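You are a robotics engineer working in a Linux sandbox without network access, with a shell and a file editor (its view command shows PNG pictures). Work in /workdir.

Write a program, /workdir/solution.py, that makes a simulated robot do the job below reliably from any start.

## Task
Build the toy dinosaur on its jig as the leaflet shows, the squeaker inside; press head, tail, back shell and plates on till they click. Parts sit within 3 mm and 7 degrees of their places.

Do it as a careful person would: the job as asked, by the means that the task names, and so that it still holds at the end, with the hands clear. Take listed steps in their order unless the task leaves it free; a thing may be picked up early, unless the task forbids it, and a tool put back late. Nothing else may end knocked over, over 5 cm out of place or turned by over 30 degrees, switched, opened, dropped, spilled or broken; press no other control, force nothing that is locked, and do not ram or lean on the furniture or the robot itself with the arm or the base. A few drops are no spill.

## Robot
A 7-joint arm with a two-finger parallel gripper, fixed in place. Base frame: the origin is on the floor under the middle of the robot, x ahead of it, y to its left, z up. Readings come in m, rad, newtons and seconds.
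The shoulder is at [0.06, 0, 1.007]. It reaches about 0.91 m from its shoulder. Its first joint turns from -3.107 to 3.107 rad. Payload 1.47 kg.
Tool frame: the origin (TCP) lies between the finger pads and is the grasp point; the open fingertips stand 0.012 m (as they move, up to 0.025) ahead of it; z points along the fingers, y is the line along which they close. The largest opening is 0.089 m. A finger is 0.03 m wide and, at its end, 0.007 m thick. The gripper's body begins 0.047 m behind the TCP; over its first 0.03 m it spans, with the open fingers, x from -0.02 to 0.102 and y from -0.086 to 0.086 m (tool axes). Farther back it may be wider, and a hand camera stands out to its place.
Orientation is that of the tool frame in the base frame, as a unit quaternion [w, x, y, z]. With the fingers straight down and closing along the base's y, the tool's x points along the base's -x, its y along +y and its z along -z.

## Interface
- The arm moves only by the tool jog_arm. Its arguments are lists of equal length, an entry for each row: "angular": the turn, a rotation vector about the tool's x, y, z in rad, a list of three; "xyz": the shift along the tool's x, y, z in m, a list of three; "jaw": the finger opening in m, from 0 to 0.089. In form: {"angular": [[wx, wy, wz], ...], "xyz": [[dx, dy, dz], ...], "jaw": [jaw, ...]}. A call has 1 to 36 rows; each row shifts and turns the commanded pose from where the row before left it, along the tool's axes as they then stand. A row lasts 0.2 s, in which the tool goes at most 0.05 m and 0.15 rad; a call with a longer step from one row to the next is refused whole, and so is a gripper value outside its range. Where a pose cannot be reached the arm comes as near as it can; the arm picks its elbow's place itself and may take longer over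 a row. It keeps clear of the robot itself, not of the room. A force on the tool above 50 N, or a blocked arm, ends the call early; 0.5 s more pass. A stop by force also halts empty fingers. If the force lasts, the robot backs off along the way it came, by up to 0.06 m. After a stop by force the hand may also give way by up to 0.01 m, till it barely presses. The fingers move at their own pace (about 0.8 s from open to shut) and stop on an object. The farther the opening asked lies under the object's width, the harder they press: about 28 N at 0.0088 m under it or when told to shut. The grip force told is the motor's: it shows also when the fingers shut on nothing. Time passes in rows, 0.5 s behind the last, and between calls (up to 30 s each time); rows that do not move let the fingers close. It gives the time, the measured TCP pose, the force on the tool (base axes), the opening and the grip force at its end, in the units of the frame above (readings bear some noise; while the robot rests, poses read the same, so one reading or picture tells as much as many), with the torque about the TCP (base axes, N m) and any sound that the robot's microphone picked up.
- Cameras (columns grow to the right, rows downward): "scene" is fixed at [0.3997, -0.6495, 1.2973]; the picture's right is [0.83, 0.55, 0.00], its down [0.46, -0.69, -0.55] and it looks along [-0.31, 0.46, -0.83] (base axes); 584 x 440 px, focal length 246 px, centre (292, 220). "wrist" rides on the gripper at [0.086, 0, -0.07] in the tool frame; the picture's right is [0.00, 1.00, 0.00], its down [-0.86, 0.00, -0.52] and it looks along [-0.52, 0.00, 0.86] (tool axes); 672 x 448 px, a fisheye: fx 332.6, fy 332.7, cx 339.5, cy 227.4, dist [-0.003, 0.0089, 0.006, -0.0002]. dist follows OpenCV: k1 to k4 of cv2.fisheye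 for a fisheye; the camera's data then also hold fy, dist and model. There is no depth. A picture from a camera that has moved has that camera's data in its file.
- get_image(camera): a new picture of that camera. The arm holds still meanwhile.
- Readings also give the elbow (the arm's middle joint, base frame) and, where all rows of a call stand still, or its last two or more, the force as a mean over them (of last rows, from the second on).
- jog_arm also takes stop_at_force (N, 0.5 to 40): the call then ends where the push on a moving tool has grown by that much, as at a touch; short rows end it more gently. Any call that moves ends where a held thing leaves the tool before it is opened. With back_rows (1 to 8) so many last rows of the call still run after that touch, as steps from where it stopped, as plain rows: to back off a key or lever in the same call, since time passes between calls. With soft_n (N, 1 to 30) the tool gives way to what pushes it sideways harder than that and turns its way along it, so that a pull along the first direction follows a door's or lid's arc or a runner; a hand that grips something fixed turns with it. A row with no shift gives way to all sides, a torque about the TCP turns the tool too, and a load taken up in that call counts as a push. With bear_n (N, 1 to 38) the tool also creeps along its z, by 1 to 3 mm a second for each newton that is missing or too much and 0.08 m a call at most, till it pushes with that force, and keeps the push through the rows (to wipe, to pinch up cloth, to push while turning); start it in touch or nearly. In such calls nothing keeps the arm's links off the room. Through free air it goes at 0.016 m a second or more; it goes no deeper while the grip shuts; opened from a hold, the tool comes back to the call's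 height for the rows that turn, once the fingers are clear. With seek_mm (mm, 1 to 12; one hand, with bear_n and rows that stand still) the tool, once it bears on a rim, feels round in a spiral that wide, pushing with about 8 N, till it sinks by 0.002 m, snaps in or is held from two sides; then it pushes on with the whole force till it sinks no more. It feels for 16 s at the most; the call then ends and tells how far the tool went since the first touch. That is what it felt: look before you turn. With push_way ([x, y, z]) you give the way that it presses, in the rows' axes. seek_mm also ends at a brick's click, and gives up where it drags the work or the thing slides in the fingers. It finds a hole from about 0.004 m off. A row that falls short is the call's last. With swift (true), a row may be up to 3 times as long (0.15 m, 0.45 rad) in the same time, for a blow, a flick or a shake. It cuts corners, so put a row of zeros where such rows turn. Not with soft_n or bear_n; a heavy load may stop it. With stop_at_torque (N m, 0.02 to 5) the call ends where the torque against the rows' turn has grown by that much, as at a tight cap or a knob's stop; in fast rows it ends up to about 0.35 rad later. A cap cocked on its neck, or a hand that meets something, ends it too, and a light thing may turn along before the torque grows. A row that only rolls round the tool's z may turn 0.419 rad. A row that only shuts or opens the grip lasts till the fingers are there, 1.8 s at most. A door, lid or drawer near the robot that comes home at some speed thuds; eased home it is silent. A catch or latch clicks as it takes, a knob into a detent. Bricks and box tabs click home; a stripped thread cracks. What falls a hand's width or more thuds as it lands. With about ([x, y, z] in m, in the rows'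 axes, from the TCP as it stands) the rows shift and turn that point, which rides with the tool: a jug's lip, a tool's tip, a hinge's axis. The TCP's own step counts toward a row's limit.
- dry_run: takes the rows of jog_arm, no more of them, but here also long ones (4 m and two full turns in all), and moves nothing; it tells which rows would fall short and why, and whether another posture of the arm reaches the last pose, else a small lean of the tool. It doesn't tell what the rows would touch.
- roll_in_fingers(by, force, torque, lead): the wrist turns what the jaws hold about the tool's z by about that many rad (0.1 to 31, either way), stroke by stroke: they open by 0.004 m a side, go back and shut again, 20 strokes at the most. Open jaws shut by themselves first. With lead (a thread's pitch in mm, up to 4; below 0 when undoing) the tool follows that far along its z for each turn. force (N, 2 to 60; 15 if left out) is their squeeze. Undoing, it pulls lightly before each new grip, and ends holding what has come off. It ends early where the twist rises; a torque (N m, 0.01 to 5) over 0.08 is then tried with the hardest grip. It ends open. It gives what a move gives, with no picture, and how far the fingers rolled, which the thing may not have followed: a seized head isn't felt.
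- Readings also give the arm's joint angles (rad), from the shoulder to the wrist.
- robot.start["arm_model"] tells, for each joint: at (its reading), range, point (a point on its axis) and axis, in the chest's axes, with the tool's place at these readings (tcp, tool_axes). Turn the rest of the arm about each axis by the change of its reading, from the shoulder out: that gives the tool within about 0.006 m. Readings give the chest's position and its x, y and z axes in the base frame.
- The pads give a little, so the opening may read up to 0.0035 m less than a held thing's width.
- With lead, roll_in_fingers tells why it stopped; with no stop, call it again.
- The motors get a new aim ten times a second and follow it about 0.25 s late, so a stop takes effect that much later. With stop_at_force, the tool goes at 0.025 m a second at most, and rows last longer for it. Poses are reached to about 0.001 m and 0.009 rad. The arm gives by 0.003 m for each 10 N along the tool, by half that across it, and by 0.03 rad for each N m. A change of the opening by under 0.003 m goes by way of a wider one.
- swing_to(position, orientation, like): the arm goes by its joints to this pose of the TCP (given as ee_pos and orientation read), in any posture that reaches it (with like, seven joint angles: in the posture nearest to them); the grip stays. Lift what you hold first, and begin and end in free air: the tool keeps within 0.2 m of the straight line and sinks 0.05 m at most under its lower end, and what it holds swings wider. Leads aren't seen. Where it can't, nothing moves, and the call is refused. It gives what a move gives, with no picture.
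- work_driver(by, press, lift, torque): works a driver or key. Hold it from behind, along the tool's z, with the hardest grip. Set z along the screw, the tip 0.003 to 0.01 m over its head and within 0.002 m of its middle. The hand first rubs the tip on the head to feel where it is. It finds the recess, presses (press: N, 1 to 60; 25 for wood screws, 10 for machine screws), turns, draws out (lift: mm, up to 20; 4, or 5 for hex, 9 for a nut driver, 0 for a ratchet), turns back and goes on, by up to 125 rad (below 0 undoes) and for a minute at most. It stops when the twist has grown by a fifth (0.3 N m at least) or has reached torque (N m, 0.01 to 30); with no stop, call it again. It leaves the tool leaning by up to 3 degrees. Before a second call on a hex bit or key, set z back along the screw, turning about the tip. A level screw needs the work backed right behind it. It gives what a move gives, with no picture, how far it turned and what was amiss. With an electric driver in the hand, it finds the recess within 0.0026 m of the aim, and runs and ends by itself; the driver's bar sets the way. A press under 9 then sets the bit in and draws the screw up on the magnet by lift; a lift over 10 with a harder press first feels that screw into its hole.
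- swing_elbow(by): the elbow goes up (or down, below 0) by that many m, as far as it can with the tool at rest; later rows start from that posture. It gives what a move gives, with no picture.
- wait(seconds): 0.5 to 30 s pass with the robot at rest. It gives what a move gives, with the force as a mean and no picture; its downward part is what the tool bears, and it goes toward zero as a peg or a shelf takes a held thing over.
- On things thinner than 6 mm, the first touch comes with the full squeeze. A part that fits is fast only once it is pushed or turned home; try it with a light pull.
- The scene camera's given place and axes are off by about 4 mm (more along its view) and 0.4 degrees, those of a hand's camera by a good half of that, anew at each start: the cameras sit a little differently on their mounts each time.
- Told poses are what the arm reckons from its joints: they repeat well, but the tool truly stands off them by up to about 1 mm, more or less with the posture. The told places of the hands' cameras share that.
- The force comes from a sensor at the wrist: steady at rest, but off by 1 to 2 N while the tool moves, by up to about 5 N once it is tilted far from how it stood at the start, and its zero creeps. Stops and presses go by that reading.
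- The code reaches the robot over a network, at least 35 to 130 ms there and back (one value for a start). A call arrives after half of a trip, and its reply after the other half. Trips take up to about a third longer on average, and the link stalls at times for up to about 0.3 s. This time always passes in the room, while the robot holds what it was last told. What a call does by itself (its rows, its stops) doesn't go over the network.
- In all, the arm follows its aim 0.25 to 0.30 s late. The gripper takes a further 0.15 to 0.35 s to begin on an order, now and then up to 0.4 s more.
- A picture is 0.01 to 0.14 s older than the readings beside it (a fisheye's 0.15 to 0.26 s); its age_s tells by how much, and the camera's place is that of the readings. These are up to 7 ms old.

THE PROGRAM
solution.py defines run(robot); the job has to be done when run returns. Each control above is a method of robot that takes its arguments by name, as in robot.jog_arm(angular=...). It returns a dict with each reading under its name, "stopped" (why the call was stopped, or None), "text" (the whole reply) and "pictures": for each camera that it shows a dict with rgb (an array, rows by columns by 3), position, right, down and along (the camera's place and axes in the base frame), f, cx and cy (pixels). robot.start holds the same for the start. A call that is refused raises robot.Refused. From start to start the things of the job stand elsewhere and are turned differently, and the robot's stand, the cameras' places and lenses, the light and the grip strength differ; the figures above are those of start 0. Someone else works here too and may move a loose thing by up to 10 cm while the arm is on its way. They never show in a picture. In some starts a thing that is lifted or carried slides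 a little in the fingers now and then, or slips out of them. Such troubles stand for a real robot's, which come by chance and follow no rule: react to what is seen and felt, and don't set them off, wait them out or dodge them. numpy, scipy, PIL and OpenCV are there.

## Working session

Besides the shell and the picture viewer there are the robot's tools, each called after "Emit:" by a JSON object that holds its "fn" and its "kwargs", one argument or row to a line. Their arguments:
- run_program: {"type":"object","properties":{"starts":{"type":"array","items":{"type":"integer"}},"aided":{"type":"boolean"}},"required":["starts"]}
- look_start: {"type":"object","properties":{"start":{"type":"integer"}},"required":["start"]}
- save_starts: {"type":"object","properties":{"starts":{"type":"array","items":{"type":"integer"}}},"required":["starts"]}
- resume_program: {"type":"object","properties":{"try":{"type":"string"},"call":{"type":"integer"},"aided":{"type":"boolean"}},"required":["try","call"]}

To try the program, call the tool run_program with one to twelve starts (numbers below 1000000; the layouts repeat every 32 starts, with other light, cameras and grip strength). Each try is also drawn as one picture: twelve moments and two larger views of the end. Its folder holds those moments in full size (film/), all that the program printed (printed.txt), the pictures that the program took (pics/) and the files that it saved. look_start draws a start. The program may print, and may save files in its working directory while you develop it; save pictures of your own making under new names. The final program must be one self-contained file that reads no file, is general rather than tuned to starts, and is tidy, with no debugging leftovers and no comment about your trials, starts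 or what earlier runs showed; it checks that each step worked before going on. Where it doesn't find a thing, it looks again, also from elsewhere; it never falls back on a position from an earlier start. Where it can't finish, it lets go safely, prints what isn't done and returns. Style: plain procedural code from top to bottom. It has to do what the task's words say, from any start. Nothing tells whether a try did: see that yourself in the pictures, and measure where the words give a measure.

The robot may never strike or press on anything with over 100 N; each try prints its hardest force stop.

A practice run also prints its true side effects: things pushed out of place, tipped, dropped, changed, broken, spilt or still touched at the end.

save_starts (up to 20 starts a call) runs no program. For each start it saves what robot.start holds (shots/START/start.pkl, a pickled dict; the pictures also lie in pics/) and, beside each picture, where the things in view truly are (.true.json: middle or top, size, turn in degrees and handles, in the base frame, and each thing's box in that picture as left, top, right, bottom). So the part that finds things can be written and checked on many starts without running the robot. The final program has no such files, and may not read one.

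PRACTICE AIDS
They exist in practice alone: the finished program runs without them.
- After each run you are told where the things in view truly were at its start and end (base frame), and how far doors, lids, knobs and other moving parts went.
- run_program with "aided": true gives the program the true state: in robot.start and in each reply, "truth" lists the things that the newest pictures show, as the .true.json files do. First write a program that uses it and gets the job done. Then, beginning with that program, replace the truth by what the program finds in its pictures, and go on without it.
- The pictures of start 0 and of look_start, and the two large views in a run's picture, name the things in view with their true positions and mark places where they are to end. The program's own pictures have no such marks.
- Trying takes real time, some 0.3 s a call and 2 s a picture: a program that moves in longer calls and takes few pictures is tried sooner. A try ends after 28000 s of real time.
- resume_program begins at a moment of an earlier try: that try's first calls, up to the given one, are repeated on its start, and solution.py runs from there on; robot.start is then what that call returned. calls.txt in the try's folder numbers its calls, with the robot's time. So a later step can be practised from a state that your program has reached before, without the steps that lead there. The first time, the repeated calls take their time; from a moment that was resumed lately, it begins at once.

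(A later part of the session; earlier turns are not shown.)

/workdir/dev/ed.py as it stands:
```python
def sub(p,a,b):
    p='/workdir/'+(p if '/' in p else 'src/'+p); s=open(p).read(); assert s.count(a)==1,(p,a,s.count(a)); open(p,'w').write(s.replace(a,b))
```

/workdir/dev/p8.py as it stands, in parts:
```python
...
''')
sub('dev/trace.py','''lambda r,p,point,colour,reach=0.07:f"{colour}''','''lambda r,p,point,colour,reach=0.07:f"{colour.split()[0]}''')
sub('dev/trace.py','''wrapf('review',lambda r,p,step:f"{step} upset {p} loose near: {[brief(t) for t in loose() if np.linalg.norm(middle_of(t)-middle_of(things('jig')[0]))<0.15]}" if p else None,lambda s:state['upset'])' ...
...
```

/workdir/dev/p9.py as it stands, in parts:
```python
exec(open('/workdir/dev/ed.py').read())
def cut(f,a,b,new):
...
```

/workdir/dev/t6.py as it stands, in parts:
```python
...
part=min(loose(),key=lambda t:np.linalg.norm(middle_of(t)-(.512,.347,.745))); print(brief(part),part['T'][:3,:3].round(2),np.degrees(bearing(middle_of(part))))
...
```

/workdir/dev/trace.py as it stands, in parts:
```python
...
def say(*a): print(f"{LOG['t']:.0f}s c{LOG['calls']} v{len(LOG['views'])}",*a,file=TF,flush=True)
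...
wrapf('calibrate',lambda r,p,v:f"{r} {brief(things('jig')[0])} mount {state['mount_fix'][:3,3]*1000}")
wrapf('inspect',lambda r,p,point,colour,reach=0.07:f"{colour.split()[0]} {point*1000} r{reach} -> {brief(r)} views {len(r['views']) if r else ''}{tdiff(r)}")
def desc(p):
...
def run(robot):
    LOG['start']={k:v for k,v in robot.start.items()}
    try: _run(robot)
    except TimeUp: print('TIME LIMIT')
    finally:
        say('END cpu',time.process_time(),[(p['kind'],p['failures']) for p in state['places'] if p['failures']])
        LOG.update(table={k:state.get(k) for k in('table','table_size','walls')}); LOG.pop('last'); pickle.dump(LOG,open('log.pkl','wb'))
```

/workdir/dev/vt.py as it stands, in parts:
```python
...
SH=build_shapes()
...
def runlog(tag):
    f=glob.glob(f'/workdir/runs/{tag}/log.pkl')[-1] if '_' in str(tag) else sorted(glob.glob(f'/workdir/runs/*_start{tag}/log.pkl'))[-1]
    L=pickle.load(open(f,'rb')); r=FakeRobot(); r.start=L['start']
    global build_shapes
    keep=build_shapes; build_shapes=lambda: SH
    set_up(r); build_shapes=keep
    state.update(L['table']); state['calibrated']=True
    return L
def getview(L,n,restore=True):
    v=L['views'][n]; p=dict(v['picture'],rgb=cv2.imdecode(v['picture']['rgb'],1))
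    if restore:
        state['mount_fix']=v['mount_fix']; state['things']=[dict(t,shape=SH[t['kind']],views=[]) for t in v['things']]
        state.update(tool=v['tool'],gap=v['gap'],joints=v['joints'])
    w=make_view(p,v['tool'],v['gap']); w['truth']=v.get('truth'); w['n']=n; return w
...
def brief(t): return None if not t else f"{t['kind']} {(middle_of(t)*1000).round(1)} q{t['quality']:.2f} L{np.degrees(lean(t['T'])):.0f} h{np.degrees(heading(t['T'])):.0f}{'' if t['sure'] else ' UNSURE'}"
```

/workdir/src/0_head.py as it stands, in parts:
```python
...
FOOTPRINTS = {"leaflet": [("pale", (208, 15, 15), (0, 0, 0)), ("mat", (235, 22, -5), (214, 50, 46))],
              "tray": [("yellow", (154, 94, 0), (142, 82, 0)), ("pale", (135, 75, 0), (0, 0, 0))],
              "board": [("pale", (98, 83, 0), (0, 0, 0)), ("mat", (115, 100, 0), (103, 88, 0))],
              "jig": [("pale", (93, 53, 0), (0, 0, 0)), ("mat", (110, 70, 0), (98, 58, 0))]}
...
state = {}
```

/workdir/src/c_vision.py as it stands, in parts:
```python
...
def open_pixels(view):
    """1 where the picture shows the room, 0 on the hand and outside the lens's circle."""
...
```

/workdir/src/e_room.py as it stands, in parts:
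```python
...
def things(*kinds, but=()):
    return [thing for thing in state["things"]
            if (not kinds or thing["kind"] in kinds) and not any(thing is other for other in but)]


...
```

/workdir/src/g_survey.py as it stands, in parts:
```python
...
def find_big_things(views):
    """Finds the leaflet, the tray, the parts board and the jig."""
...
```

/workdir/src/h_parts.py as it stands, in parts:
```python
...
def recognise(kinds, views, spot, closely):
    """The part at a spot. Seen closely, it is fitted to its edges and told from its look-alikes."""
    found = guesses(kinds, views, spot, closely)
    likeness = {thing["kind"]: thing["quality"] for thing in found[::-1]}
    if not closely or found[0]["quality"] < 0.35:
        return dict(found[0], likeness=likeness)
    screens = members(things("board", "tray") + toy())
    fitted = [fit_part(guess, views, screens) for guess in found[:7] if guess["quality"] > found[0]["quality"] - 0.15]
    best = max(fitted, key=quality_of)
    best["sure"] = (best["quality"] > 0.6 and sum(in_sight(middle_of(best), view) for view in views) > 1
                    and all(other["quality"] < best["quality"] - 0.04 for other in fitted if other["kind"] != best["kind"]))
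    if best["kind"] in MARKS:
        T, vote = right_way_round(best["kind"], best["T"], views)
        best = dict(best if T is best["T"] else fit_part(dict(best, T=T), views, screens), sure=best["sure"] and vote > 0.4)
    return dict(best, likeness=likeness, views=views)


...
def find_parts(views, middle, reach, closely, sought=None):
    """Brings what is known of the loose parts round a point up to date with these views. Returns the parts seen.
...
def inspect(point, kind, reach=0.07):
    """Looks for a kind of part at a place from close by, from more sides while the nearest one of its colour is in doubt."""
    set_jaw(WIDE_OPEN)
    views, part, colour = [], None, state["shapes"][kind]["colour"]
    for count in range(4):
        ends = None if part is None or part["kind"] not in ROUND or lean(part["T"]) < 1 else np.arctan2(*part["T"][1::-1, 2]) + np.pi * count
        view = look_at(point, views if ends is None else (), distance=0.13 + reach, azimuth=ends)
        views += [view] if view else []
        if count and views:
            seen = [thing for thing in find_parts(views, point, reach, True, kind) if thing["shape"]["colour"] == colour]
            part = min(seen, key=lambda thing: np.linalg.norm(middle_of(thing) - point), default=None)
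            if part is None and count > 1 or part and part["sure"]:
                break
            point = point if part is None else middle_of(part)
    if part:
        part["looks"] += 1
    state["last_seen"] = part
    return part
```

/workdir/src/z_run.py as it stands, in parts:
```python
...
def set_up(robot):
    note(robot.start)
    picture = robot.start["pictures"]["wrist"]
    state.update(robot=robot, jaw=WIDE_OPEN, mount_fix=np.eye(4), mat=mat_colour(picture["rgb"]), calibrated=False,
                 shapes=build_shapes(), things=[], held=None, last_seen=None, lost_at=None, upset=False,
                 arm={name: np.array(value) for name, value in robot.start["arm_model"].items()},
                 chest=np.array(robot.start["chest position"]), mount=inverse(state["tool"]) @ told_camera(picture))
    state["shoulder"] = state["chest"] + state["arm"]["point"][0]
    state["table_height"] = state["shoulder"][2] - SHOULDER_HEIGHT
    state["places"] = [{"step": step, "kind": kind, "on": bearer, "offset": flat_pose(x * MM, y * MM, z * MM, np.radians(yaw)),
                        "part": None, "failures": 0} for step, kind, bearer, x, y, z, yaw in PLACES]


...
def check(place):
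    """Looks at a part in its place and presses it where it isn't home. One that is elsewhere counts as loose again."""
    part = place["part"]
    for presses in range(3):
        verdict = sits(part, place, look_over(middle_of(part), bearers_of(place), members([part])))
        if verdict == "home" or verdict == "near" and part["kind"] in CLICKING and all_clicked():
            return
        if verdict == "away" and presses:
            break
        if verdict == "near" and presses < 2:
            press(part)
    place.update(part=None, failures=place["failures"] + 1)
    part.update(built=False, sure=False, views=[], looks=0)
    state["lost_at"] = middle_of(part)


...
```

```bash
cd /workdir && grep -n '"views"\|"maps"\|"open"\]' src/*.py | cut -c1-220; cat dev/ed.py; cat dev/t8.py; cat dev/vt.py; cat dev/an.py
```

```text
src/c_vision.py:125:    view["maps"] = colour_maps(rgb, seen if seen is not None and np.linalg.norm(seen[:2] - usual[:2]) < 0.1 else usual)
src/c_vision.py:131:    view["open"] = open_pixels(view)
src/c_vision.py:209:        match = sample(view["maps"][line["colour"]], spots)
src/e_room.py:7:            "likeness": {kind: quality}, "views": [], "looks": 0, "failures": 0, "stops": ()}
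src/g_survey.py:8:    shown = np.array([sample(view["open"], uv) > 0.99 for view, uv in zip(views, places)], np.float32)
src/g_survey.py:13:    layers, shown = seen_from_above(views, [view["maps"][colour] for view in views], grid)
src/g_survey.py:88:        free = (sample(view["open"], uv) > 0.99) & ~hidden(spots + 2 * MM * T[:3, 2], eye, carry(T, state["shapes"][kind]["triangles"]))
src/h_parts.py:23:    covered = draw(np.zeros(view["open"].shape, np.uint8), [pixels(view, outline) for outline in outlines], 1)
src/h_parts.py:24:    return dict(view, open=view["open"] * (1 - cv2.dilate(covered, np.ones((5, 5)))))
src/h_parts.py:30:    layers, shown = seen_from_above(views, [view["maps"][colour] for view in views], grid)
src/h_parts.py:153:    return (sample(view["open"], pixels(view, point[None]))[0] > 0.99
src/h_parts.py:181:    layers, shown = seen_from_above(views, [view["maps"][colour] for view in views], grid)
src/h_parts.py:205:            showing = [view for view in left if sample(view["open"], pixels(view, spot[None]))[0] > 0.99] or left
src/j_handle.py:15:    part["T"] = fit(members([part]), part["views"] + [view], doubt, widths=(2, 1.5, 1, 1), screens=screens)[0] @ part["T"]
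src/j_handle.py:154:    state["held"], part["T"], part["sure"], part["views"] = None, T, False, []
src/z_run.py:30:                view["open"] = open_pixels(view)
src/z_run.py:69:                  or thing["kind"] == kind and (thing["looks"] < 2 or thing["views"] and thing["quality"] > least)]
src/z_run.py:79:        point, known = middle_of(part), part["sure"] or not part["views"] and part["quality"] > 0.55
src/z_run.py:80:        part["views"] = []
src/z_run.py:123:        inside.append(sample(view["maps"][shape["colour"]], line["uv"] - 3 * line["normal"])[line["outline"]])
def sub(p,a,b):
    p='/workdir/'+(p if '/' in p else 'src/'+p); s=open(p).read(); assert s.count(a)==1,(p,a,s.count(a)); open(p,'w').write(s.replace(a,b))
exec(open('/workdir/dev/vt.py').read())
def desc(p):
    if not p: return 'NONE'
    g=p['grip']; tl=lambda T:np.degrees(np.arccos(-T[2,2].clip(-1,1)))
    return f"{p.get('stop','')} c{p['cost']:.1f}(p{p['pick']['cost']:.1f} q{p['place']['cost']:.1f}) y{g['style']} s{g['pinch'][0]*1000:.0f} d{(tip_reach(g['width'])-g['pinch'][2])*1000:.0f} t{tl(p['pick']['tool']):.0f}/{tl(p['place']['tool']):.0f} m{(p['pick']['opening']-g['width'])*500:.0f}"
def restore(tag,ns):
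    L=runlog(tag); V=[getview(L,n) for n in ns]
    for t in things(): t.setdefault('stops',())
    for t in built():
        p=min((p for p in state['places'] if p['kind']==t['kind'] and not p['part']),key=lambda p:0 if t['kind'] not in PLATES+('leg',) else np.linalg.norm((things(p['on'])[0]['T']@p['offset'])[:3,3]-t['T'][:3,3])); p['part']=t
    return L,V
def truths(v,near,r=0.15): return [(KIND[x['name']],(np.array(x['centre'])*1000).round().tolist(),x['tilt']) for x in v['truth'] if np.linalg.norm(x['centre']-near)<r and KIND[x['name']] not in FOOTPRINTS]
if __name__=='__main__':
    L,V=restore('022_start8',[127,128]); t0=time.time(); seen=find_parts(V,np.array([.728,.345,.745]),0.07,True); print([brief(t) for t in seen],time.time()-t0)
    part=seen[-1]; print(desc(plan_step(part,[goal_of([p for p in state['places'] if not p['part']][0])])),time.time()-t0)
    L,V=restore('022_start5',[56,57]); t0=time.time(); print([brief(t) for t in find_parts(V,np.array([.464,.283,.75]),0.07,True)],time.time()-t0)
    import re
    l=[x for x in open('/workdir/runs/022_start29/trace.txt') if 'head' in x or 'inspect teal' in x]
    print(''.join(x[:130]+'\n' for x in l[4:12]))
import numpy as np, cv2, pickle, glob, sys, time
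from scipy.spatial.transform import Rotation
from scipy import ndimage
from scipy.optimize import least_squares
np.set_printoptions(precision=4,suppress=True,linewidth=200)
for f in sorted(glob.glob('/workdir/src/*.py')): exec(compile(open(f).read(),f,'exec'))
state.update(mount_fix=np.eye(4),mat=None,calibrated=False)
SH=build_shapes()
def loadview(f):
    r=pickle.load(open(f,'rb')); return make_view(r['pictures']['wrist'],pose(*r['pose']) if 'pose' in r else np.eye(4),r.get('gap',0.089))
def overlay(view,items,z=4,pad=12,box=None,match=None):
    lines=[contour(s,T,view,[o for o in items if o[1] is not T],spacing=2.0) for s,T in items]
    uv=np.vstack([l['uv'] for l in lines])
    if box is None:
        c=(uv.min(0)+uv.max(0))/2; h=(uv.max(0)-uv.min(0))/2+pad
    else: c=(uv.min(0)+uv.max(0))/2 if len(uv) else np.array([336,224]); h=np.array(box)/2
    lo=np.round(c-h); W,H=(2*h*z).astype(int)
    M=np.float32([[z,0,-lo[0]*z],[0,z,-lo[1]*z]])
    im=cv2.warpAffine(view['rgb'],M,(W,H),flags=cv2.INTER_CUBIC)
    for l in lines:
        for p,o in zip((l['uv']-lo)*z,l['outline']): cv2.circle(im,(int(round(p[0])),int(round(p[1]))),1,(255,255,0) if o else (255,0,255),-1)
    return im[::-1,::-1]
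def mont(ims,cols,out='/workdir/pics/a.png'):
    H=max(i.shape[0] for i in ims);W=max(i.shape[1] for i in ims)
    ims=[np.pad(i,((0,H-i.shape[0]),(0,W-i.shape[1]),(0,0))) for i in ims]
    while len(ims)%cols: ims.append(np.zeros_like(ims[0]))
    cv2.imwrite(out,np.vstack([np.hstack(ims[i:i+cols]) for i in range(0,len(ims),cols)])[:,:,::-1])
KIND={'figure jig':'jig','cream belly shell':'belly','dinosaur leg':'leg','black squeaker':'squeaker','dinosaur head':'head','dinosaur tail':'tail','teal back shell':'back','small red back plate':'small plate','medium red back plate':'medium plate','large red back plate':'large plate','white parts board':'board','tray of dinosaur shells':'tray','dinosaur leaflet':'leaflet'}
class FakeRobot: pass
def loadlog(f,tags=None):
    L=pickle.load(open(f,'rb')); r=FakeRobot(); r.start=L['start']
    global build_shapes
    keep=build_shapes; build_shapes=lambda: SH
    set_up(r); build_shapes=keep
    if state.get('mat') is None: state['mat']=mat_colour(L['start']['pictures']['wrist']['rgb'])
    views=[]
    for v in L['views']:
        if tags is None or v['tag'] in tags:
            w=make_view(v['picture'],v['tool'],v['gap']); w['tag']=v['tag']; views.append(w)
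    return L,views
def over(s): return loadlog(glob.glob(f'/workdir/runs/01[678]_start{s}/log.pkl')[0])
def compare(L,verbose=False,found=None):
    out=[]; P=[t for t in (found or things()) if t['kind'] not in FOOTPRINTS]; used=set()
    for t in L['truth']:
        k=KIND[t['name']]
        if k in FOOTPRINTS: continue
        d=[np.linalg.norm(middle_of(p)-t['centre']) for p in P]; i=int(np.argmin(d)) if d else -1
        if i<0 or d[i]>0.02: out.append(f"MISS {k} {t['centre']} tilt{t['tilt']}"); continue
        used.add(i); p=P[i]; tl=np.degrees(lean(p['T']))
        dy=np.degrees(wrap(heading(p['T'])-np.radians(t['yaw']+(180 if k in('belly','head') else 0))))
        if k in TWO_WAY or k=='belly': dy=(dy+90)%180-90
        if k in ROUND or t['tilt']>30: dy=0
        if verbose or p['kind']!=k or d[i]>0.008 or abs(tl-t['tilt'])>25 or p['quality']<0.55 or (abs(dy)>15 and k not in PLATES):
            out.append(f"{k}->{p['kind'] if p['kind']!=k else ''} q{p['quality']:.2f} {d[i]*1000:.0f}mm tilt{t['tilt']}/{tl:.0f} dy{dy:.0f}")
    out+=[f"EXTRA {p['kind']} {middle_of(p).round(3)} q{p['quality']:.2f}" for i,p in enumerate(P) if i not in used]
    return out
_LOGS={}
def runlog(tag):
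    f=glob.glob(f'/workdir/runs/{tag}/log.pkl')[-1] if '_' in str(tag) else sorted(glob.glob(f'/workdir/runs/*_start{tag}/log.pkl'))[-1]
    L=pickle.load(open(f,'rb')); r=FakeRobot(); r.start=L['start']
    global build_shapes
    keep=build_shapes; build_shapes=lambda: SH
    set_up(r); build_shapes=keep
    state.update(L['table']); state['calibrated']=True
    return L
def getview(L,n,restore=True):
    v=L['views'][n]; p=dict(v['picture'],rgb=cv2.imdecode(v['picture']['rgb'],1))
    if restore:
        state['mount_fix']=v['mount_fix']; state['things']=[dict(t,shape=SH[t['kind']],views=[]) for t in v['things']]
        state.update(tool=v['tool'],gap=v['gap'],joints=v['joints'])
    w=make_view(p,v['tool'],v['gap']); w['truth']=v.get('truth'); w['n']=n; return w
def crop(view,point,half=50,z=4,items=()):
    c=pixels(view,np.array([point],float))[0]; lo=np.round(c-half)
    im=cv2.warpAffine(view['rgb'],np.float32([[z,0,-lo[0]*z],[0,z,-lo[1]*z]]),(int(2*half*z),)*2,flags=cv2.INTER_CUBIC)
    for s,T in items:
        l=contour(s,T,view,[o for o in items if o[1] is not T],spacing=2.5)
        for p,o in zip((l['uv']-lo)*z,l['outline']): cv2.circle(im,(int(round(p[0])),int(round(p[1]))),1,(255,255,0) if o else (255,0,255),-1)
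    im=np.ascontiguousarray(im[::-1,::-1]); cv2.putText(im,str(view.get('n','')),(4,16),0,0.55,(255,255,255),1)
    return im
def brief(t): return None if not t else f"{t['kind']} {(middle_of(t)*1000).round(1)} q{t['quality']:.2f} L{np.degrees(lean(t['T'])):.0f} h{np.degrees(heading(t['T'])):.0f}{'' if t['sure'] else ' UNSURE'}"
import sys,re,glob
def odd(l):
    w=l.split(); f=w[3] if len(w)>3 else ''
    q=re.search(r' q([0-9.]+) ',l)
    if f in('overview','calibrate'): return f=='overview' and int(w[2][1:])>6 or 'False' in l
    if f=='HEARD': return w[4]!='snap'
    if f=='inspect': return 'None' in l or 'UNSURE' in l or 'views 2' not in l or 'truth' not in l or re.search(r'truth [a-z]',l) or float(q.group(1))<0.62
    if f=='plan_step': return 'NONE' in l or 'RAIL' in l or 'STAGE' in l or float(re.search(r' c([0-9.]+)\(',l).group(1))>3
    if f=='LAYOUT': return False
    if f=='come_down': return 'FAILED' in l
    if f=='pick_up': return 'False' in l
    if f=='aim':
        v=[[float(x) for x in g.split()] for g in re.findall(r'\[([^\]]*)\]',l)]
        return 'None' in l or float(q.group(1))<0.5 or max(map(abs,v[0]))>3.5 or max(map(abs,v[1]))>5 or max(map(abs,v[-1]))>2 or (len(v)==4 and max(map(abs,v[2][:2]))>3)
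    if f=='set_in': return 'FAILED' in l or l.count('3N')>1
    if f=='press': return 'False' in l or 'plate' in l
    if f=='sits': return 'home' not in l
    return True
run=sys.argv[1]
for s in sys.argv[2:]:
    lines=open(glob.glob(f'/workdir/runs/{run}_start{s}/trace.txt')[0]).read().splitlines(); print('==',s); last=None; cur=''; shown=''
    for l in lines:
        if ' plan_step ' in l: cur=l
        if odd(l):
            k=' '.join(l.split()[3:])
            if cur and cur!=shown and l!=cur and 'inspect' not in l: print('  (',' '.join(cur.split()[4:]),')')
            if 'inspect' not in l: shown=cur
            if k!=last: print(re.sub(r'\[ ','[',re.sub(r' +',' ',l))[:170])
            last=k
```

```bash
cd /workdir && cat > /tmp/e1.py <<'EOF'
exec(open('/workdir/dev/ed.py').read())
sub('e_room.py','"likeness": {kind: quality}, "views": [], "looks"','"likeness": {kind: quality}, "fitted": False, "looks"')
sub('h_parts.py','return dict(best, likeness=likeness, views=views)','return dict(best, likeness=likeness, fitted=True)')
sub('h_parts.py','    state["last_seen"] = part\n','    state.update(last_seen=part, last_views=views)\n')
sub('j_handle.py','part["views"] + [view], doubt','state["last_views"] + [view], doubt')
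sub('j_handle.py','state["held"], part["T"], part["sure"], part["views"] = None, T, False, []','state["held"], part["T"], part["sure"], part["fitted"] = None, T, False, False')
sub('z_run.py','thing["views"] and thing["quality"] > least','thing["fitted"] and thing["quality"] > least')
sub('z_run.py','not part["views"] and part["quality"] > 0.55','not part["fitted"] and part["quality"] > 0.55')
sub('z_run.py','part["views"] = []','part["fitted"] = False')
sub('z_run.py','part.update(built=False, sure=False, views=[], looks=0)','part.update(built=False, sure=False, fitted=False, looks=0)')
sub('z_run.py','held=None, last_seen=None, lost_at=None, upset=False,','held=None, last_seen=None, last_views=[], lost_at=None, upset=False,')
sub('dev/trace.py',"views {len(r['views']) if r else ''}","views {len(state['last_views'])}")
sub('dev/trace.py',"say('END cpu',time.process_time(),","say('END cpu',time.process_time(),'MB',__import__('resource').getrusage(0).ru_maxrss//1024,")
sub('dev/vt.py',"dict(t,shape=SH[t['kind']],views=[])","dict({'fitted':False},**t,shape=SH[t['kind']])")
EOF
python3 /tmp/e1.py && ./mk.sh dev/trace.py && OMP_NUM_THREADS=1 /usr/bin/time -v python3 dev/t8.py 2>&1 | grep -v "^\s" | head -20; OMP_NUM_THREADS=1 python3 - <<'EOF'
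import resource
exec(open('/workdir/dev/vt.py').read())
print('base MB',resource.getrusage(0).ru_maxrss//1024)
L=runlog('023_start1'); print('log',resource.getrusage(0).ru_maxrss//1024)
V=[getview(L,n) for n in range(1,6)]; print('views',resource.getrusage(0).ru_maxrss//1024)
t0=time.time(); state['things']=[]; find_big_things(V); print(time.time()-t0,resource.getrusage(0).ru_maxrss//1024)
getview(L,9); t0=time.time(); s=find_parts(V,state['table'][:3,3],0.72,False); print(len(s),time.time()-t0,resource.getrusage(0).ru_maxrss//1024)
EOF
```

```text
2137 solution.py
bash: line 176: /usr/bin/time: No such file or directory
base MB 123
log 177
views 268
3.709261655807495 271
15 49.455353021621704 355
```

```bash
cd /workdir && OMP_NUM_THREADS=1 python3 - <<'EOF'
import resource,cProfile,pstats
exec(open('/workdir/dev/vt.py').read())
L=runlog('023_start1')
V=[getview(L,n) for n in range(0,5)]
getview(L,9); state['things']=things(*FOOTPRINTS)
for v in V: v['open']=open_pixels(v)
pr=cProfile.Profile(); pr.enable()
t0=time.time(); s=find_parts(V,state['table'][:3,3],0.72,False); print(len(s),time.time()-t0)
pr.disable(); pstats.Stats(pr).sort_stats('tottime').print_stats(12)
print(*[brief(t) for t in s],sep='\n')
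print(cv2.getNumThreads())
EOF
```

```text
14 28.381217002868652
         1619047 function calls in 28.380 seconds

   Ordered by: internal time
   List reduced from 184 to 12 due to restriction <12>

   ncalls  tottime  percall  cumtime  percall filename:lineno(function)
    52965   21.694    0.000   21.694    0.000 {matchTemplate}
     6015    1.416    0.000   25.419    0.004 /workdir/src/h_parts.py:35(overlap)
        1    0.806    0.806   28.380   28.380 /workdir/src/h_parts.py:186(find_parts)
      593    0.771    0.001    0.771    0.001 /workdir/src/c_vision.py:3(project)
    76840    0.577    0.000    0.577    0.000 {method 'reduce' of 'numpy.ufunc' objects}
    15558    0.326    0.000    0.330    0.000 /workdir/src/a_geom.py:33(carry)
    42524    0.261    0.000    0.261    0.000 {convexHull}
      616    0.251    0.000    0.251    0.000 {remap}
    17655    0.173    0.000    0.173    0.000 {erode}
    17745    0.143    0.000    0.721    0.000 /workdir/src/h_parts.py:5(draw)
    42524    0.142    0.000    0.142    0.000 {fillConvexPoly}


squeaker [478.3  26.4 752.6] q0.53 L0 h0 UNSURE
belly [258.2 523.2 759. ] q0.88 L0 h0 UNSURE
medium plate [ 757.9 -130.2  744.9] q0.80 L90 h45 UNSURE
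small plate [882.1 -54.6 754.5] q0.74 L0 h120 UNSURE
medium plate [753.1  39.  776. ] q0.71 L0 h135 UNSURE
small plate [655.3 129.  754.5] q0.74 L0 h75 UNSURE
medium plate [622.3 381.  758. ] q0.70 L0 h0 UNSURE
back [279.4 233.  764.2] q1.09 L0 h110 UNSURE
head [354.6 443.2 758.9] q0.92 L0 h160 UNSURE
leg [627.7 324.6 754. ] q0.79 L0 h0 UNSURE
leg [756.1 221.4 754. ] q0.79 L0 h0 UNSURE
tail [449.5 333.8 757. ] q0.79 L0 h-90 UNSURE
leg [778.9  68.4 762.6] q0.74 L17 h135 UNSURE
leg [468.7 121.2 754. ] q0.77 L0 h0 UNSURE
2
```

Emit:
{"fn": "run_program", "kwargs": {
  "starts": [99,101,104,109,125,110,100,120,121,114],
  "aided": true
}}

```text
start 99: the program ran to its end; ended at 797 s after 611 calls; force stops 0; side effects: none; picture: runs/024_start99/film.png
truly, at the start (base frame, m): figure jig middle [0.363, 0.291, 0.75], turned 133.0 degrees; cream belly shell middle [0.055, 0.568, 0.763], turned -108.0 degrees; dinosaur leg middle [0.528, 0.099, 0.76], turned -33.0 degrees; dinosaur leg middle [0.56, 0.353, 0.754], turned -42.0 degrees; dinosaur leg middle [0.387, 0.39, 0.754], turned 125.0 degrees; dinosaur leg middle [0.469, 0.341, 0.754], turned -69.0 degrees; black squeaker middle [0.746, 0.005, 0.752], turned -165.0 degrees; dinosaur head middle [0.455, 0.509, 0.755], turned 98.0 degrees; dinosaur tail middle [0.365, 0.565, 0.755], turned -94.0 degrees; teal back shell middle [0.272, 0.663, 0.761], turned 115.0 degrees; small red back plate middle [0.496, 0.309, 0.754], turned -148.0 degrees; medium red back plate middle [0.639, 0.374, 0.758], turned -109.0 degrees; large red back plate middle [0.617, 0.186, 0.769], turned -45.0 degrees; medium red back plate middle [0.776, 0.095, 0.758], turned 177.0 degrees; small red back plate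 middle [0.582, -0.043, 0.747], turned -110.0 degrees; white parts board middle [0.576, 0.145, 0.749], turned -45.0 degrees
truly, at the end (base frame, m): figure jig middle [0.363, 0.291, 0.75], turned 133.0 degrees; cream belly shell middle [0.363, 0.29, 0.791], turned 133.0 degrees; dinosaur leg middle [0.326, 0.302, 0.768], turned -4.0 degrees; dinosaur leg middle [0.375, 0.255, 0.768], turned -60.0 degrees; dinosaur head middle [0.413, 0.237, 0.809], turned 133.0 degrees; dinosaur tail middle [0.311, 0.345, 0.809], turned 134.0 degrees; teal back shell middle [0.363, 0.29, 0.824], turned -46.0 degrees; small red back plate middle [0.333, 0.322, 0.847], turned 135.0 degrees; medium red back plate middle [0.379, 0.273, 0.853], turned -46.0 degrees; large red back plate middle [0.363, 0.29, 0.856], turned 133.0 degrees; medium red back plate middle [0.347, 0.307, 0.853], turned 133.0 degrees; small red back plate middle [0.394, 0.258, 0.847], turned -46.0 degrees; white parts board middle [0.576, 0.145, 0.749], turned -45.0 degrees
The dinosaur is built.

start 101: the program ran to its end; ended at 944 s after 631 calls; force stops 0; side effects: none; picture: runs/024_start101/film.png
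truly, at the start (base frame, m): figure jig middle [0.428, 0.293, 0.75], turned -45.0 degrees; cream belly shell middle [0.174, 0.387, 0.763], turned -106.0 degrees; dinosaur leg middle [0.707, 0.218, 0.754], turned 106.0 degrees; dinosaur leg middle [0.652, 0.271, 0.754], turned 137.0 degrees; dinosaur leg middle [0.491, 0.369, 0.754], turned 95.0 degrees; dinosaur leg middle [0.552, 0.331, 0.754], turned 31.0 degrees; black squeaker middle [0.67, 0.192, 0.755], turned 36.0 degrees; dinosaur head middle [0.35, 0.161, 0.755], turned 156.0 degrees; dinosaur tail middle [0.269, 0.235, 0.755], turned 99.0 degrees; teal back shell middle [0.177, 0.568, 0.765], turned -43.0 degrees; small red back plate middle [0.524, 0.213, 0.754], turned -119.0 degrees; medium red back plate middle [0.58, 0.267, 0.758], turned 107.0 degrees; large red back plate middle [0.653, 0.15, 0.769], turned -45.0 degrees; small red back plate middle [0.88, 0.093, 0.754], turned -80.0 degrees; tray of dinosaur shells middle [0.199, 0.494, 0.747], turned -40.0 degrees
truly, at the end (base frame, m): figure jig middle [0.428, 0.293, 0.75], turned -45.0 degrees; cream belly shell middle [0.428, 0.294, 0.791], turned -45.0 degrees; dinosaur leg middle [0.415, 0.329, 0.768], turned -162.0 degrees; dinosaur head middle [0.377, 0.345, 0.809], turned -45.0 degrees; dinosaur tail middle [0.48, 0.24, 0.809], turned -46.0 degrees; teal back shell middle [0.428, 0.294, 0.824], turned 135.0 degrees; small red back plate middle [0.397, 0.325, 0.847], turned -46.0 degrees; medium red back plate middle [0.444, 0.277, 0.853], turned -45.0 degrees; large red back plate middle [0.428, 0.294, 0.856], turned -45.0 degrees; medium red back plate middle [0.412, 0.31, 0.853], turned 135.0 degrees; small red back plate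 middle [0.459, 0.262, 0.847], turned -46.0 degrees; white parts board middle [0.612, 0.109, 0.749], turned -45.0 degrees
The dinosaur is built.

start 104: the program ran to its end; ended at 1084 s after 755 calls; force stops 0; side effects: none; picture: runs/024_start104/film.png
truly, at the start (base frame, m): figure jig middle [0.527, 0.307, 0.75], turned -87.0 degrees; cream belly shell middle [0.375, 0.219, 0.759], turned 142.0 degrees; dinosaur leg middle [0.635, -0.015, 0.751], turned -46.0 degrees; dinosaur leg middle [0.879, 0.005, 0.754], turned -51.0 degrees; dinosaur leg middle [0.551, 0.067, 0.751], turned 135.0 degrees; dinosaur leg middle [0.506, 0.101, 0.754], turned 4.0 degrees; black squeaker middle [0.649, -0.061, 0.752], turned -49.0 degrees; dinosaur head middle [0.274, 0.319, 0.755], turned 176.0 degrees; dinosaur tail middle [0.49, 0.551, 0.755], turned 150.0 degrees; teal back shell middle [0.211, 0.575, 0.765], turned 84.0 degrees; small red back plate middle [0.724, 0.267, 0.754], turned 33.0 degrees; medium red back plate middle [0.67, 0.367, 0.758], turned -77.0 degrees; large red back plate middle [0.723, 0.15, 0.769], turned -45.0 degrees; medium red back plate middle [0.799, 0.05, 0.758], turned -32.0 degrees; white parts board middle [0.682, 0.109, 0.749], turned -45.0 degrees
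truly, at the end (base frame, m): figure jig middle [0.527, 0.307, 0.75], turned -87.0 degrees; cream belly shell middle [0.527, 0.308, 0.791], turned -87.0 degrees; dinosaur leg middle [0.51, 0.341, 0.768], turned 38.0 degrees; dinosaur leg middle [0.51, 0.273, 0.768], turned 26.0 degrees; dinosaur head middle [0.522, 0.38, 0.809], turned -86.0 degrees; dinosaur tail middle [0.531, 0.233, 0.809], turned -87.0 degrees; teal back shell middle [0.527, 0.308, 0.824], turned 93.0 degrees; small red back plate middle [0.525, 0.352, 0.847], turned -87.0 degrees; medium red back plate middle [0.528, 0.285, 0.853], turned -87.0 degrees; large red back plate middle [0.527, 0.308, 0.856], turned -87.0 degrees; medium red back plate middle [0.526, 0.331, 0.853], turned -86.0 degrees; small red back plate middle [0.53, 0.264, 0.847], turned 94.0 degrees; white parts board middle [0.683, 0.109, 0.749], turned -45.0 degrees
The dinosaur is built.

start 109: the program ran to its end; ended at 784 s after 581 calls; force stops 0; side effects: none; picture: runs/024_start109/film.png
truly, at the start (base frame, m): figure jig middle [0.485, 0.182, 0.75], turned 41.0 degrees; cream belly shell middle [0.393, 0.291, 0.762], turned 80.0 degrees; dinosaur leg middle [0.577, 0.079, 0.757], turned -26.0 degrees; dinosaur leg middle [0.767, 0.01, 0.76], turned 109.0 degrees; dinosaur leg middle [0.635, 0.312, 0.754], turned 33.0 degrees; dinosaur leg middle [0.645, 0.23, 0.754], turned 45.0 degrees; black squeaker middle [0.828, 0.118, 0.752], turned -176.0 degrees; dinosaur head middle [0.37, 0.431, 0.759], turned 72.0 degrees; dinosaur tail middle [0.215, 0.371, 0.755], turned -128.0 degrees; teal back shell middle [0.559, 0.451, 0.761], turned 139.0 degrees; small red back plate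 middle [0.777, 0.27, 0.754], turned 108.0 degrees; medium red back plate middle [0.573, 0.297, 0.758], turned -76.0 degrees; medium red back plate middle [0.566, 0.038, 0.758], turned 2.0 degrees; small red back plate middle [0.826, -0.027, 0.754], turned 40.0 degrees
truly, at the end (base frame, m): figure jig middle [0.485, 0.182, 0.75], turned 41.0 degrees; cream belly shell middle [0.485, 0.182, 0.791], turned 41.0 degrees; dinosaur leg middle [0.498, 0.219, 0.768], turned -28.0 degrees; dinosaur leg middle [0.449, 0.171, 0.768], turned 137.0 degrees; dinosaur head middle [0.43, 0.135, 0.809], turned 40.0 degrees; dinosaur tail middle [0.541, 0.232, 0.809], turned 42.0 degrees; teal back shell middle [0.485, 0.182, 0.824], turned -139.0 degrees; small red back plate middle [0.452, 0.153, 0.847], turned 42.0 degrees; medium red back plate middle [0.502, 0.197, 0.853], turned 40.0 degrees; large red back plate middle [0.485, 0.182, 0.856], turned 41.0 degrees; medium red back plate middle [0.467, 0.167, 0.853], turned 41.0 degrees; small red back plate middle [0.518, 0.211, 0.847], turned -139.0 degrees
The dinosaur is built.

start 125: the program ran to its end; ended at 1060 s after 778 calls; force stops 0; side effects: none; picture: runs/024_start125/film.png
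truly, at the start (base frame, m): figure jig middle [0.525, -0.266, 0.75], turned -171.0 degrees; cream belly shell middle [0.394, 0.253, 0.763], turned -102.0 degrees; dinosaur leg middle [0.381, -0.537, 0.76], turned -21.0 degrees; dinosaur leg middle [0.351, -0.456, 0.754], turned 16.0 degrees; dinosaur leg middle [0.4, -0.448, 0.76], turned 138.0 degrees; dinosaur leg middle [0.576, -0.682, 0.754], turned 131.0 degrees; black squeaker middle [0.295, -0.241, 0.752], turned -126.0 degrees; dinosaur head middle [0.537, 0.105, 0.759], turned 67.0 degrees; dinosaur tail middle [0.308, 0.008, 0.755], turned -4.0 degrees; teal back shell middle [0.505, 0.23, 0.766], turned -175.0 degrees; small red back plate middle [0.35, -0.251, 0.754], turned 80.0 degrees; medium red back plate middle [0.571, -0.336, 0.745], turned -96.0 degrees; large red back plate middle [0.518, -0.455, 0.769], turned -90.0 degrees; medium red back plate middle [0.583, -0.43, 0.758], turned 24.0 degrees; small red back plate middle [0.66, -0.595, 0.754], turned 109.0 degrees; white parts board middle [0.46, -0.455, 0.749], turned -90.0 degrees
truly, at the end (base frame, m): figure jig middle [0.525, -0.266, 0.75], turned -171.0 degrees; cream belly shell middle [0.524, -0.266, 0.791], turned -171.0 degrees; dinosaur leg middle [0.561, -0.276, 0.768], turned -27.0 degrees; dinosaur leg middle [0.494, -0.29, 0.768], turned 148.0 degrees; dinosaur head middle [0.596, -0.253, 0.809], turned -169.0 degrees; dinosaur tail middle [0.45, -0.279, 0.809], turned -170.0 degrees; teal back shell middle [0.525, -0.266, 0.824], turned -171.0 degrees; small red back plate middle [0.481, -0.273, 0.847], turned -172.0 degrees; medium red back plate middle [0.502, -0.27, 0.853], turned -172.0 degrees; large red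 back plate middle [0.525, -0.266, 0.856], turned 10.0 degrees; medium red back plate middle [0.547, -0.262, 0.853], turned 8.0 degrees; small red back plate middle [0.568, -0.259, 0.847], turned -171.0 degrees; white parts board middle [0.46, -0.455, 0.749], turned -90.0 degrees; dinosaur leaflet middle [0.751, -0.202, 0.873], turned -88.0 degrees
The dinosaur is built.

start 110: the program ran to its end; ended at 785 s after 590 calls; force stops 0; side effects: none; picture: runs/024_start110/film.png
truly, at the start (base frame, m): figure jig middle [0.46, -0.095, 0.75], turned -90.0 degrees; cream belly shell middle [0.388, 0.124, 0.763], turned 12.0 degrees; dinosaur leg middle [0.364, -0.15, 0.754], turned -127.0 degrees; dinosaur leg middle [0.533, -0.237, 0.754], turned -155.0 degrees; dinosaur leg middle [0.581, -0.028, 0.754], turned 65.0 degrees; dinosaur leg middle [0.602, -0.242, 0.754], turned -45.0 degrees; black squeaker middle [0.479, -0.233, 0.752], turned -85.0 degrees; dinosaur head middle [0.301, 0.248, 0.755], turned 70.0 degrees; dinosaur tail middle [0.642, 0.258, 0.755], turned 131.0 degrees; teal back shell middle [0.457, 0.288, 0.766], turned -111.0 degrees; small red back plate middle [0.485, -0.326, 0.76], turned -109.0 degrees; medium red back plate middle [0.585, -0.437, 0.758], turned -24.0 degrees; large red back plate middle [0.518, -0.355, 0.769], turned -90.0 degrees; small red back plate middle [0.469, -0.395, 0.76], turned -143.0 degrees; white parts board middle [0.46, -0.355, 0.749], turned -90.0 degrees
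truly, at the end (base frame, m): figure jig middle [0.46, -0.095, 0.75], turned -90.0 degrees; cream belly shell middle [0.46, -0.095, 0.791], turned -90.0 degrees; dinosaur leg middle [0.445, -0.061, 0.768], turned -110.0 degrees; dinosaur head middle [0.459, -0.023, 0.809], turned -89.0 degrees; dinosaur tail middle [0.46, -0.17, 0.809], turned -90.0 degrees; teal back shell middle [0.46, -0.095, 0.824], turned 90.0 degrees; small red back plate middle [0.46, -0.139, 0.847], turned -90.0 degrees; medium red back plate middle [0.46, -0.072, 0.853], turned -90.0 degrees; large red back plate middle [0.46, -0.095, 0.856], turned -89.0 degrees; medium red back plate middle [0.46, -0.118, 0.853], turned 90.0 degrees; small red back plate middle [0.46, -0.051, 0.847], turned -87.0 degrees; white parts board middle [0.46, -0.355, 0.749], turned -90.0 degrees; dinosaur leaflet middle [0.803, -0.139, 0.873], turned -84.0 degrees
The dinosaur is built.

start 100: the program ran to its end; ended at 1042 s after 766 calls; force stops 0; side effects: none; picture: runs/024_start100/film.png
truly, at the start (base frame, m): figure jig middle [0.389, -0.254, 0.75], turned -178.0 degrees; cream belly shell middle [0.339, 0.047, 0.763], turned -100.0 degrees; dinosaur leg middle [0.573, -0.17, 0.754], turned 138.0 degrees; dinosaur leg middle [0.381, -0.347, 0.754], turned -139.0 degrees; dinosaur leg middle [0.359, -0.617, 0.754], turned 142.0 degrees; dinosaur leg middle [0.556, -0.499, 0.757], turned -52.0 degrees; black squeaker middle [0.425, -0.46, 0.758], turned -89.0 degrees; dinosaur head middle [0.476, -0.023, 0.759], turned 60.0 degrees; dinosaur tail middle [0.583, -0.034, 0.755], turned -89.0 degrees; teal back shell middle [0.484, 0.109, 0.765], turned -107.0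 degrees; small red back plate middle [0.579, -0.226, 0.754], turned -67.0 degrees; medium red back plate middle [0.636, -0.414, 0.758], turned -163.0 degrees; large red back plate middle [0.518, -0.505, 0.769], turned -90.0 degrees; medium red back plate middle [0.456, -0.5, 0.764], turned 32.0 degrees; small red back plate middle [0.638, -0.626, 0.754], turned 153.0 degrees; white parts board middle [0.46, -0.505, 0.749], turned -90.0 degrees
truly, at the end (base frame, m): figure jig middle [0.389, -0.254, 0.75], turned -178.0 degrees; cream belly shell middle [0.389, -0.254, 0.791], turned -178.0 degrees; dinosaur leg middle [0.424, -0.269, 0.768], turned 84.0 degrees; dinosaur leg middle [0.356, -0.274, 0.768], turned -44.0 degrees; dinosaur head middle [0.462, -0.252, 0.809], turned -178.0 degrees; dinosaur tail middle [0.314, -0.256, 0.809], turned -178.0 degrees; teal back shell middle [0.39, -0.254, 0.824], turned -178.0 degrees; small red back plate middle [0.346, -0.255, 0.847], turned 2.0 degrees; medium red back plate middle [0.413, -0.253, 0.853], turned 0.0 degrees; large red back plate middle [0.39, -0.254, 0.856], turned -178.0 degrees; medium red back plate middle [0.367, -0.255, 0.853], turned 1.0 degrees; small red back plate middle [0.434, -0.253, 0.847], turned 1.0 degrees; white parts board middle [0.463, -0.508, 0.749], turned -91.0 degrees
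The dinosaur is built.

start 120: the program ran to its end; ended at 872 s after 639 calls; force stops 0; side effects: none; picture: runs/024_start120/film.png
truly, at the start (base frame, m): figure jig middle [0.446, 0.275, 0.75], turned 42.0 degrees; cream belly shell middle [0.113, 0.545, 0.763], turned 61.0 degrees; dinosaur leg middle [0.405, 0.097, 0.754], turned -135.0 degrees; dinosaur leg middle [0.641, 0.26, 0.754], turned 22.0 degrees; dinosaur leg middle [0.695, -0.034, 0.757], turned -87.0 degrees; dinosaur leg middle [0.444, 0.134, 0.754], turned -160.0 degrees; black squeaker middle [0.545, 0.201, 0.752], turned 166.0 degrees; dinosaur head middle [0.182, 0.459, 0.759], turned -164.0 degrees; dinosaur tail middle [0.232, 0.302, 0.755], turned -56.0 degrees; teal back shell middle [0.4, 0.538, 0.761], turned -47.0 degrees; small red back plate middle [0.839, 0.201, 0.754], turned 16.0 degrees; medium red back plate middle [0.521, 0.161, 0.758], turned -149.0 degrees; large red back plate middle [0.688, 0.115, 0.769], turned -45.0 degrees; medium red back plate middle [0.891, 0.061, 0.758], turned 154.0 degrees; small red back plate middle [0.781, 0.025, 0.754], turned -164.0 degrees; tray of dinosaur shells middle [0.226, 0.463, 0.747], turned -42.0 degrees
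truly, at the end (base frame, m): figure jig middle [0.446, 0.275, 0.75], turned 42.0 degrees; cream belly shell middle [0.446, 0.275, 0.791], turned 42.0 degrees; dinosaur leg middle [0.41, 0.264, 0.768], turned 33.0 degrees; dinosaur leg middle [0.459, 0.312, 0.768], turned -113.0 degrees; dinosaur head middle [0.392, 0.227, 0.809], turned 42.0 degrees; dinosaur tail middle [0.502, 0.325, 0.809], turned 42.0 degrees; teal back shell middle [0.446, 0.275, 0.824], turned -138.0 degrees; small red back plate middle [0.413, 0.246, 0.847], turned 42.0 degrees; medium red back plate middle [0.463, 0.29, 0.853], turned -138.0 degrees; large red back plate middle [0.446, 0.275, 0.856], turned 42.0 degrees; medium red back plate middle [0.429, 0.26, 0.853], turned -137.0 degrees; small red back plate middle [0.479, 0.304, 0.847], turned -138.0 degrees
The dinosaur is built.

start 121: the program ran to its end; ended at 931 s after 659 calls; force stops 0; side effects: none; picture: runs/024_start121/film.png
truly, at the start (base frame, m): figure jig middle [0.499, 0.293, 0.75], turned -45.0 degrees; cream belly shell middle [0.178, 0.402, 0.759], turned -79.0 degrees; dinosaur leg middle [0.771, 0.003, 0.754], turned 77.0 degrees; dinosaur leg middle [0.423, 0.162, 0.754], turned -84.0 degrees; dinosaur leg middle [0.626, -0.006, 0.751], turned -37.0 degrees; dinosaur leg middle [0.561, 0.385, 0.754], turned 87.0 degrees; black squeaker middle [0.659, 0.253, 0.752], turned -47.0 degrees; dinosaur head middle [0.333, 0.25, 0.755], turned -151.0 degrees; dinosaur tail middle [0.445, 0.715, 0.755], turned 121.0 degrees; teal back shell middle [0.274, 0.542, 0.765], turned -174.0 degrees; small red back plate middle [0.634, 0.099, 0.76], turned 11.0 degrees; medium red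 back plate middle [0.614, 0.339, 0.758], turned -101.0 degrees; large red back plate middle [0.723, 0.15, 0.769], turned -45.0 degrees; medium red back plate middle [0.886, -0.054, 0.758], turned -142.0 degrees; small red back plate middle [0.851, 0.051, 0.754], turned -11.0 degrees
truly, at the end (base frame, m): figure jig middle [0.499, 0.293, 0.75], turned -45.0 degrees; dinosaur leg middle [0.51, 0.256, 0.768], turned -65.0 degrees; dinosaur head middle [0.448, 0.345, 0.809], turned -45.0 degrees; dinosaur tail middle [0.552, 0.24, 0.809], turned -45.0 degrees; teal back shell middle [0.499, 0.294, 0.824], turned 135.0 degrees; small red back plate middle [0.468, 0.325, 0.847], turned -45.0 degrees; medium red back plate middle [0.515, 0.277, 0.853], turned -45.0 degrees; large red back plate middle [0.499, 0.294, 0.856], turned -46.0 degrees; medium red back plate middle [0.483, 0.31, 0.853], turned 135.0 degrees; small red back plate middle [0.53, 0.262, 0.847], turned 135.0 degrees; dinosaur leaflet middle [0.702, 0.441, 0.873], turned -46.0 degrees
The dinosaur is built.

start 114: the program ran to its end; ended at 1212 s after 848 calls; force stops 0; side effects: none; picture: runs/024_start114/film.png
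truly, at the start (base frame, m): figure jig middle [0.448, 0.079, 0.75], turned 4.0 degrees; cream belly shell middle [0.297, 0.378, 0.762], turned -118.0 degrees; dinosaur leg middle [0.289, 0.022, 0.754], turned -151.0 degrees; dinosaur leg middle [0.581, -0.38, 0.754], turned 41.0 degrees; dinosaur leg middle [0.299, 0.104, 0.754], turned 97.0 degrees; dinosaur leg middle [0.268, -0.176, 0.754], turned 167.0 degrees; black squeaker middle [0.351, -0.042, 0.752], turned 139.0 degrees; dinosaur head middle [0.47, 0.411, 0.759], turned 55.0 degrees; dinosaur tail middle [0.252, 0.246, 0.755], turned 59.0 degrees; teal back shell middle [0.658, 0.45, 0.761], turned 124.0 degrees; small red back plate middle [0.48, -0.09, 0.745], turned 33.0 degrees; medium red back plate middle [0.637, -0.239, 0.758], turned -98.0 degrees; large red back plate middle [0.468, -0.205, 0.769], turned -90.0 degrees; medium red back plate middle [0.513, -0.292, 0.745], turned 119.0 degrees; small red back plate middle [0.538, -0.411, 0.754], turned 103.0 degrees; white parts board middle [0.41, -0.205, 0.749], turned -90.0 degrees
truly, at the end (base frame, m): figure jig middle [0.448, 0.079, 0.75], turned 3.0 degrees; cream belly shell middle [0.448, 0.079, 0.791], turned 3.0 degrees; dinosaur leg middle [0.48, 0.1, 0.768], turned 169.0 degrees; dinosaur leg middle [0.413, 0.092, 0.768], turned 98.0 degrees; dinosaur head middle [0.375, 0.074, 0.809], turned 4.0 degrees; dinosaur tail middle [0.522, 0.083, 0.809], turned 3.0 degrees; teal back shell middle [0.447, 0.079, 0.824], turned 3.0 degrees; small red back plate middle [0.403, 0.076, 0.847], turned -178.0 degrees; medium red back plate middle [0.424, 0.077, 0.853], turned 3.0 degrees; large red back plate middle [0.447, 0.079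, 0.856], turned 2.0 degrees; medium red back plate middle [0.47, 0.08, 0.853], turned 3.0 degrees; small red back plate middle [0.491, 0.081, 0.847], turned 5.0 degrees; dinosaur leaflet middle [0.741, 0.09, 0.873], turned -92.0 degrees; tray of dinosaur shells middle [0.41, 0.345, 0.747], turned -90.0 degrees
The dinosaur is built.
```

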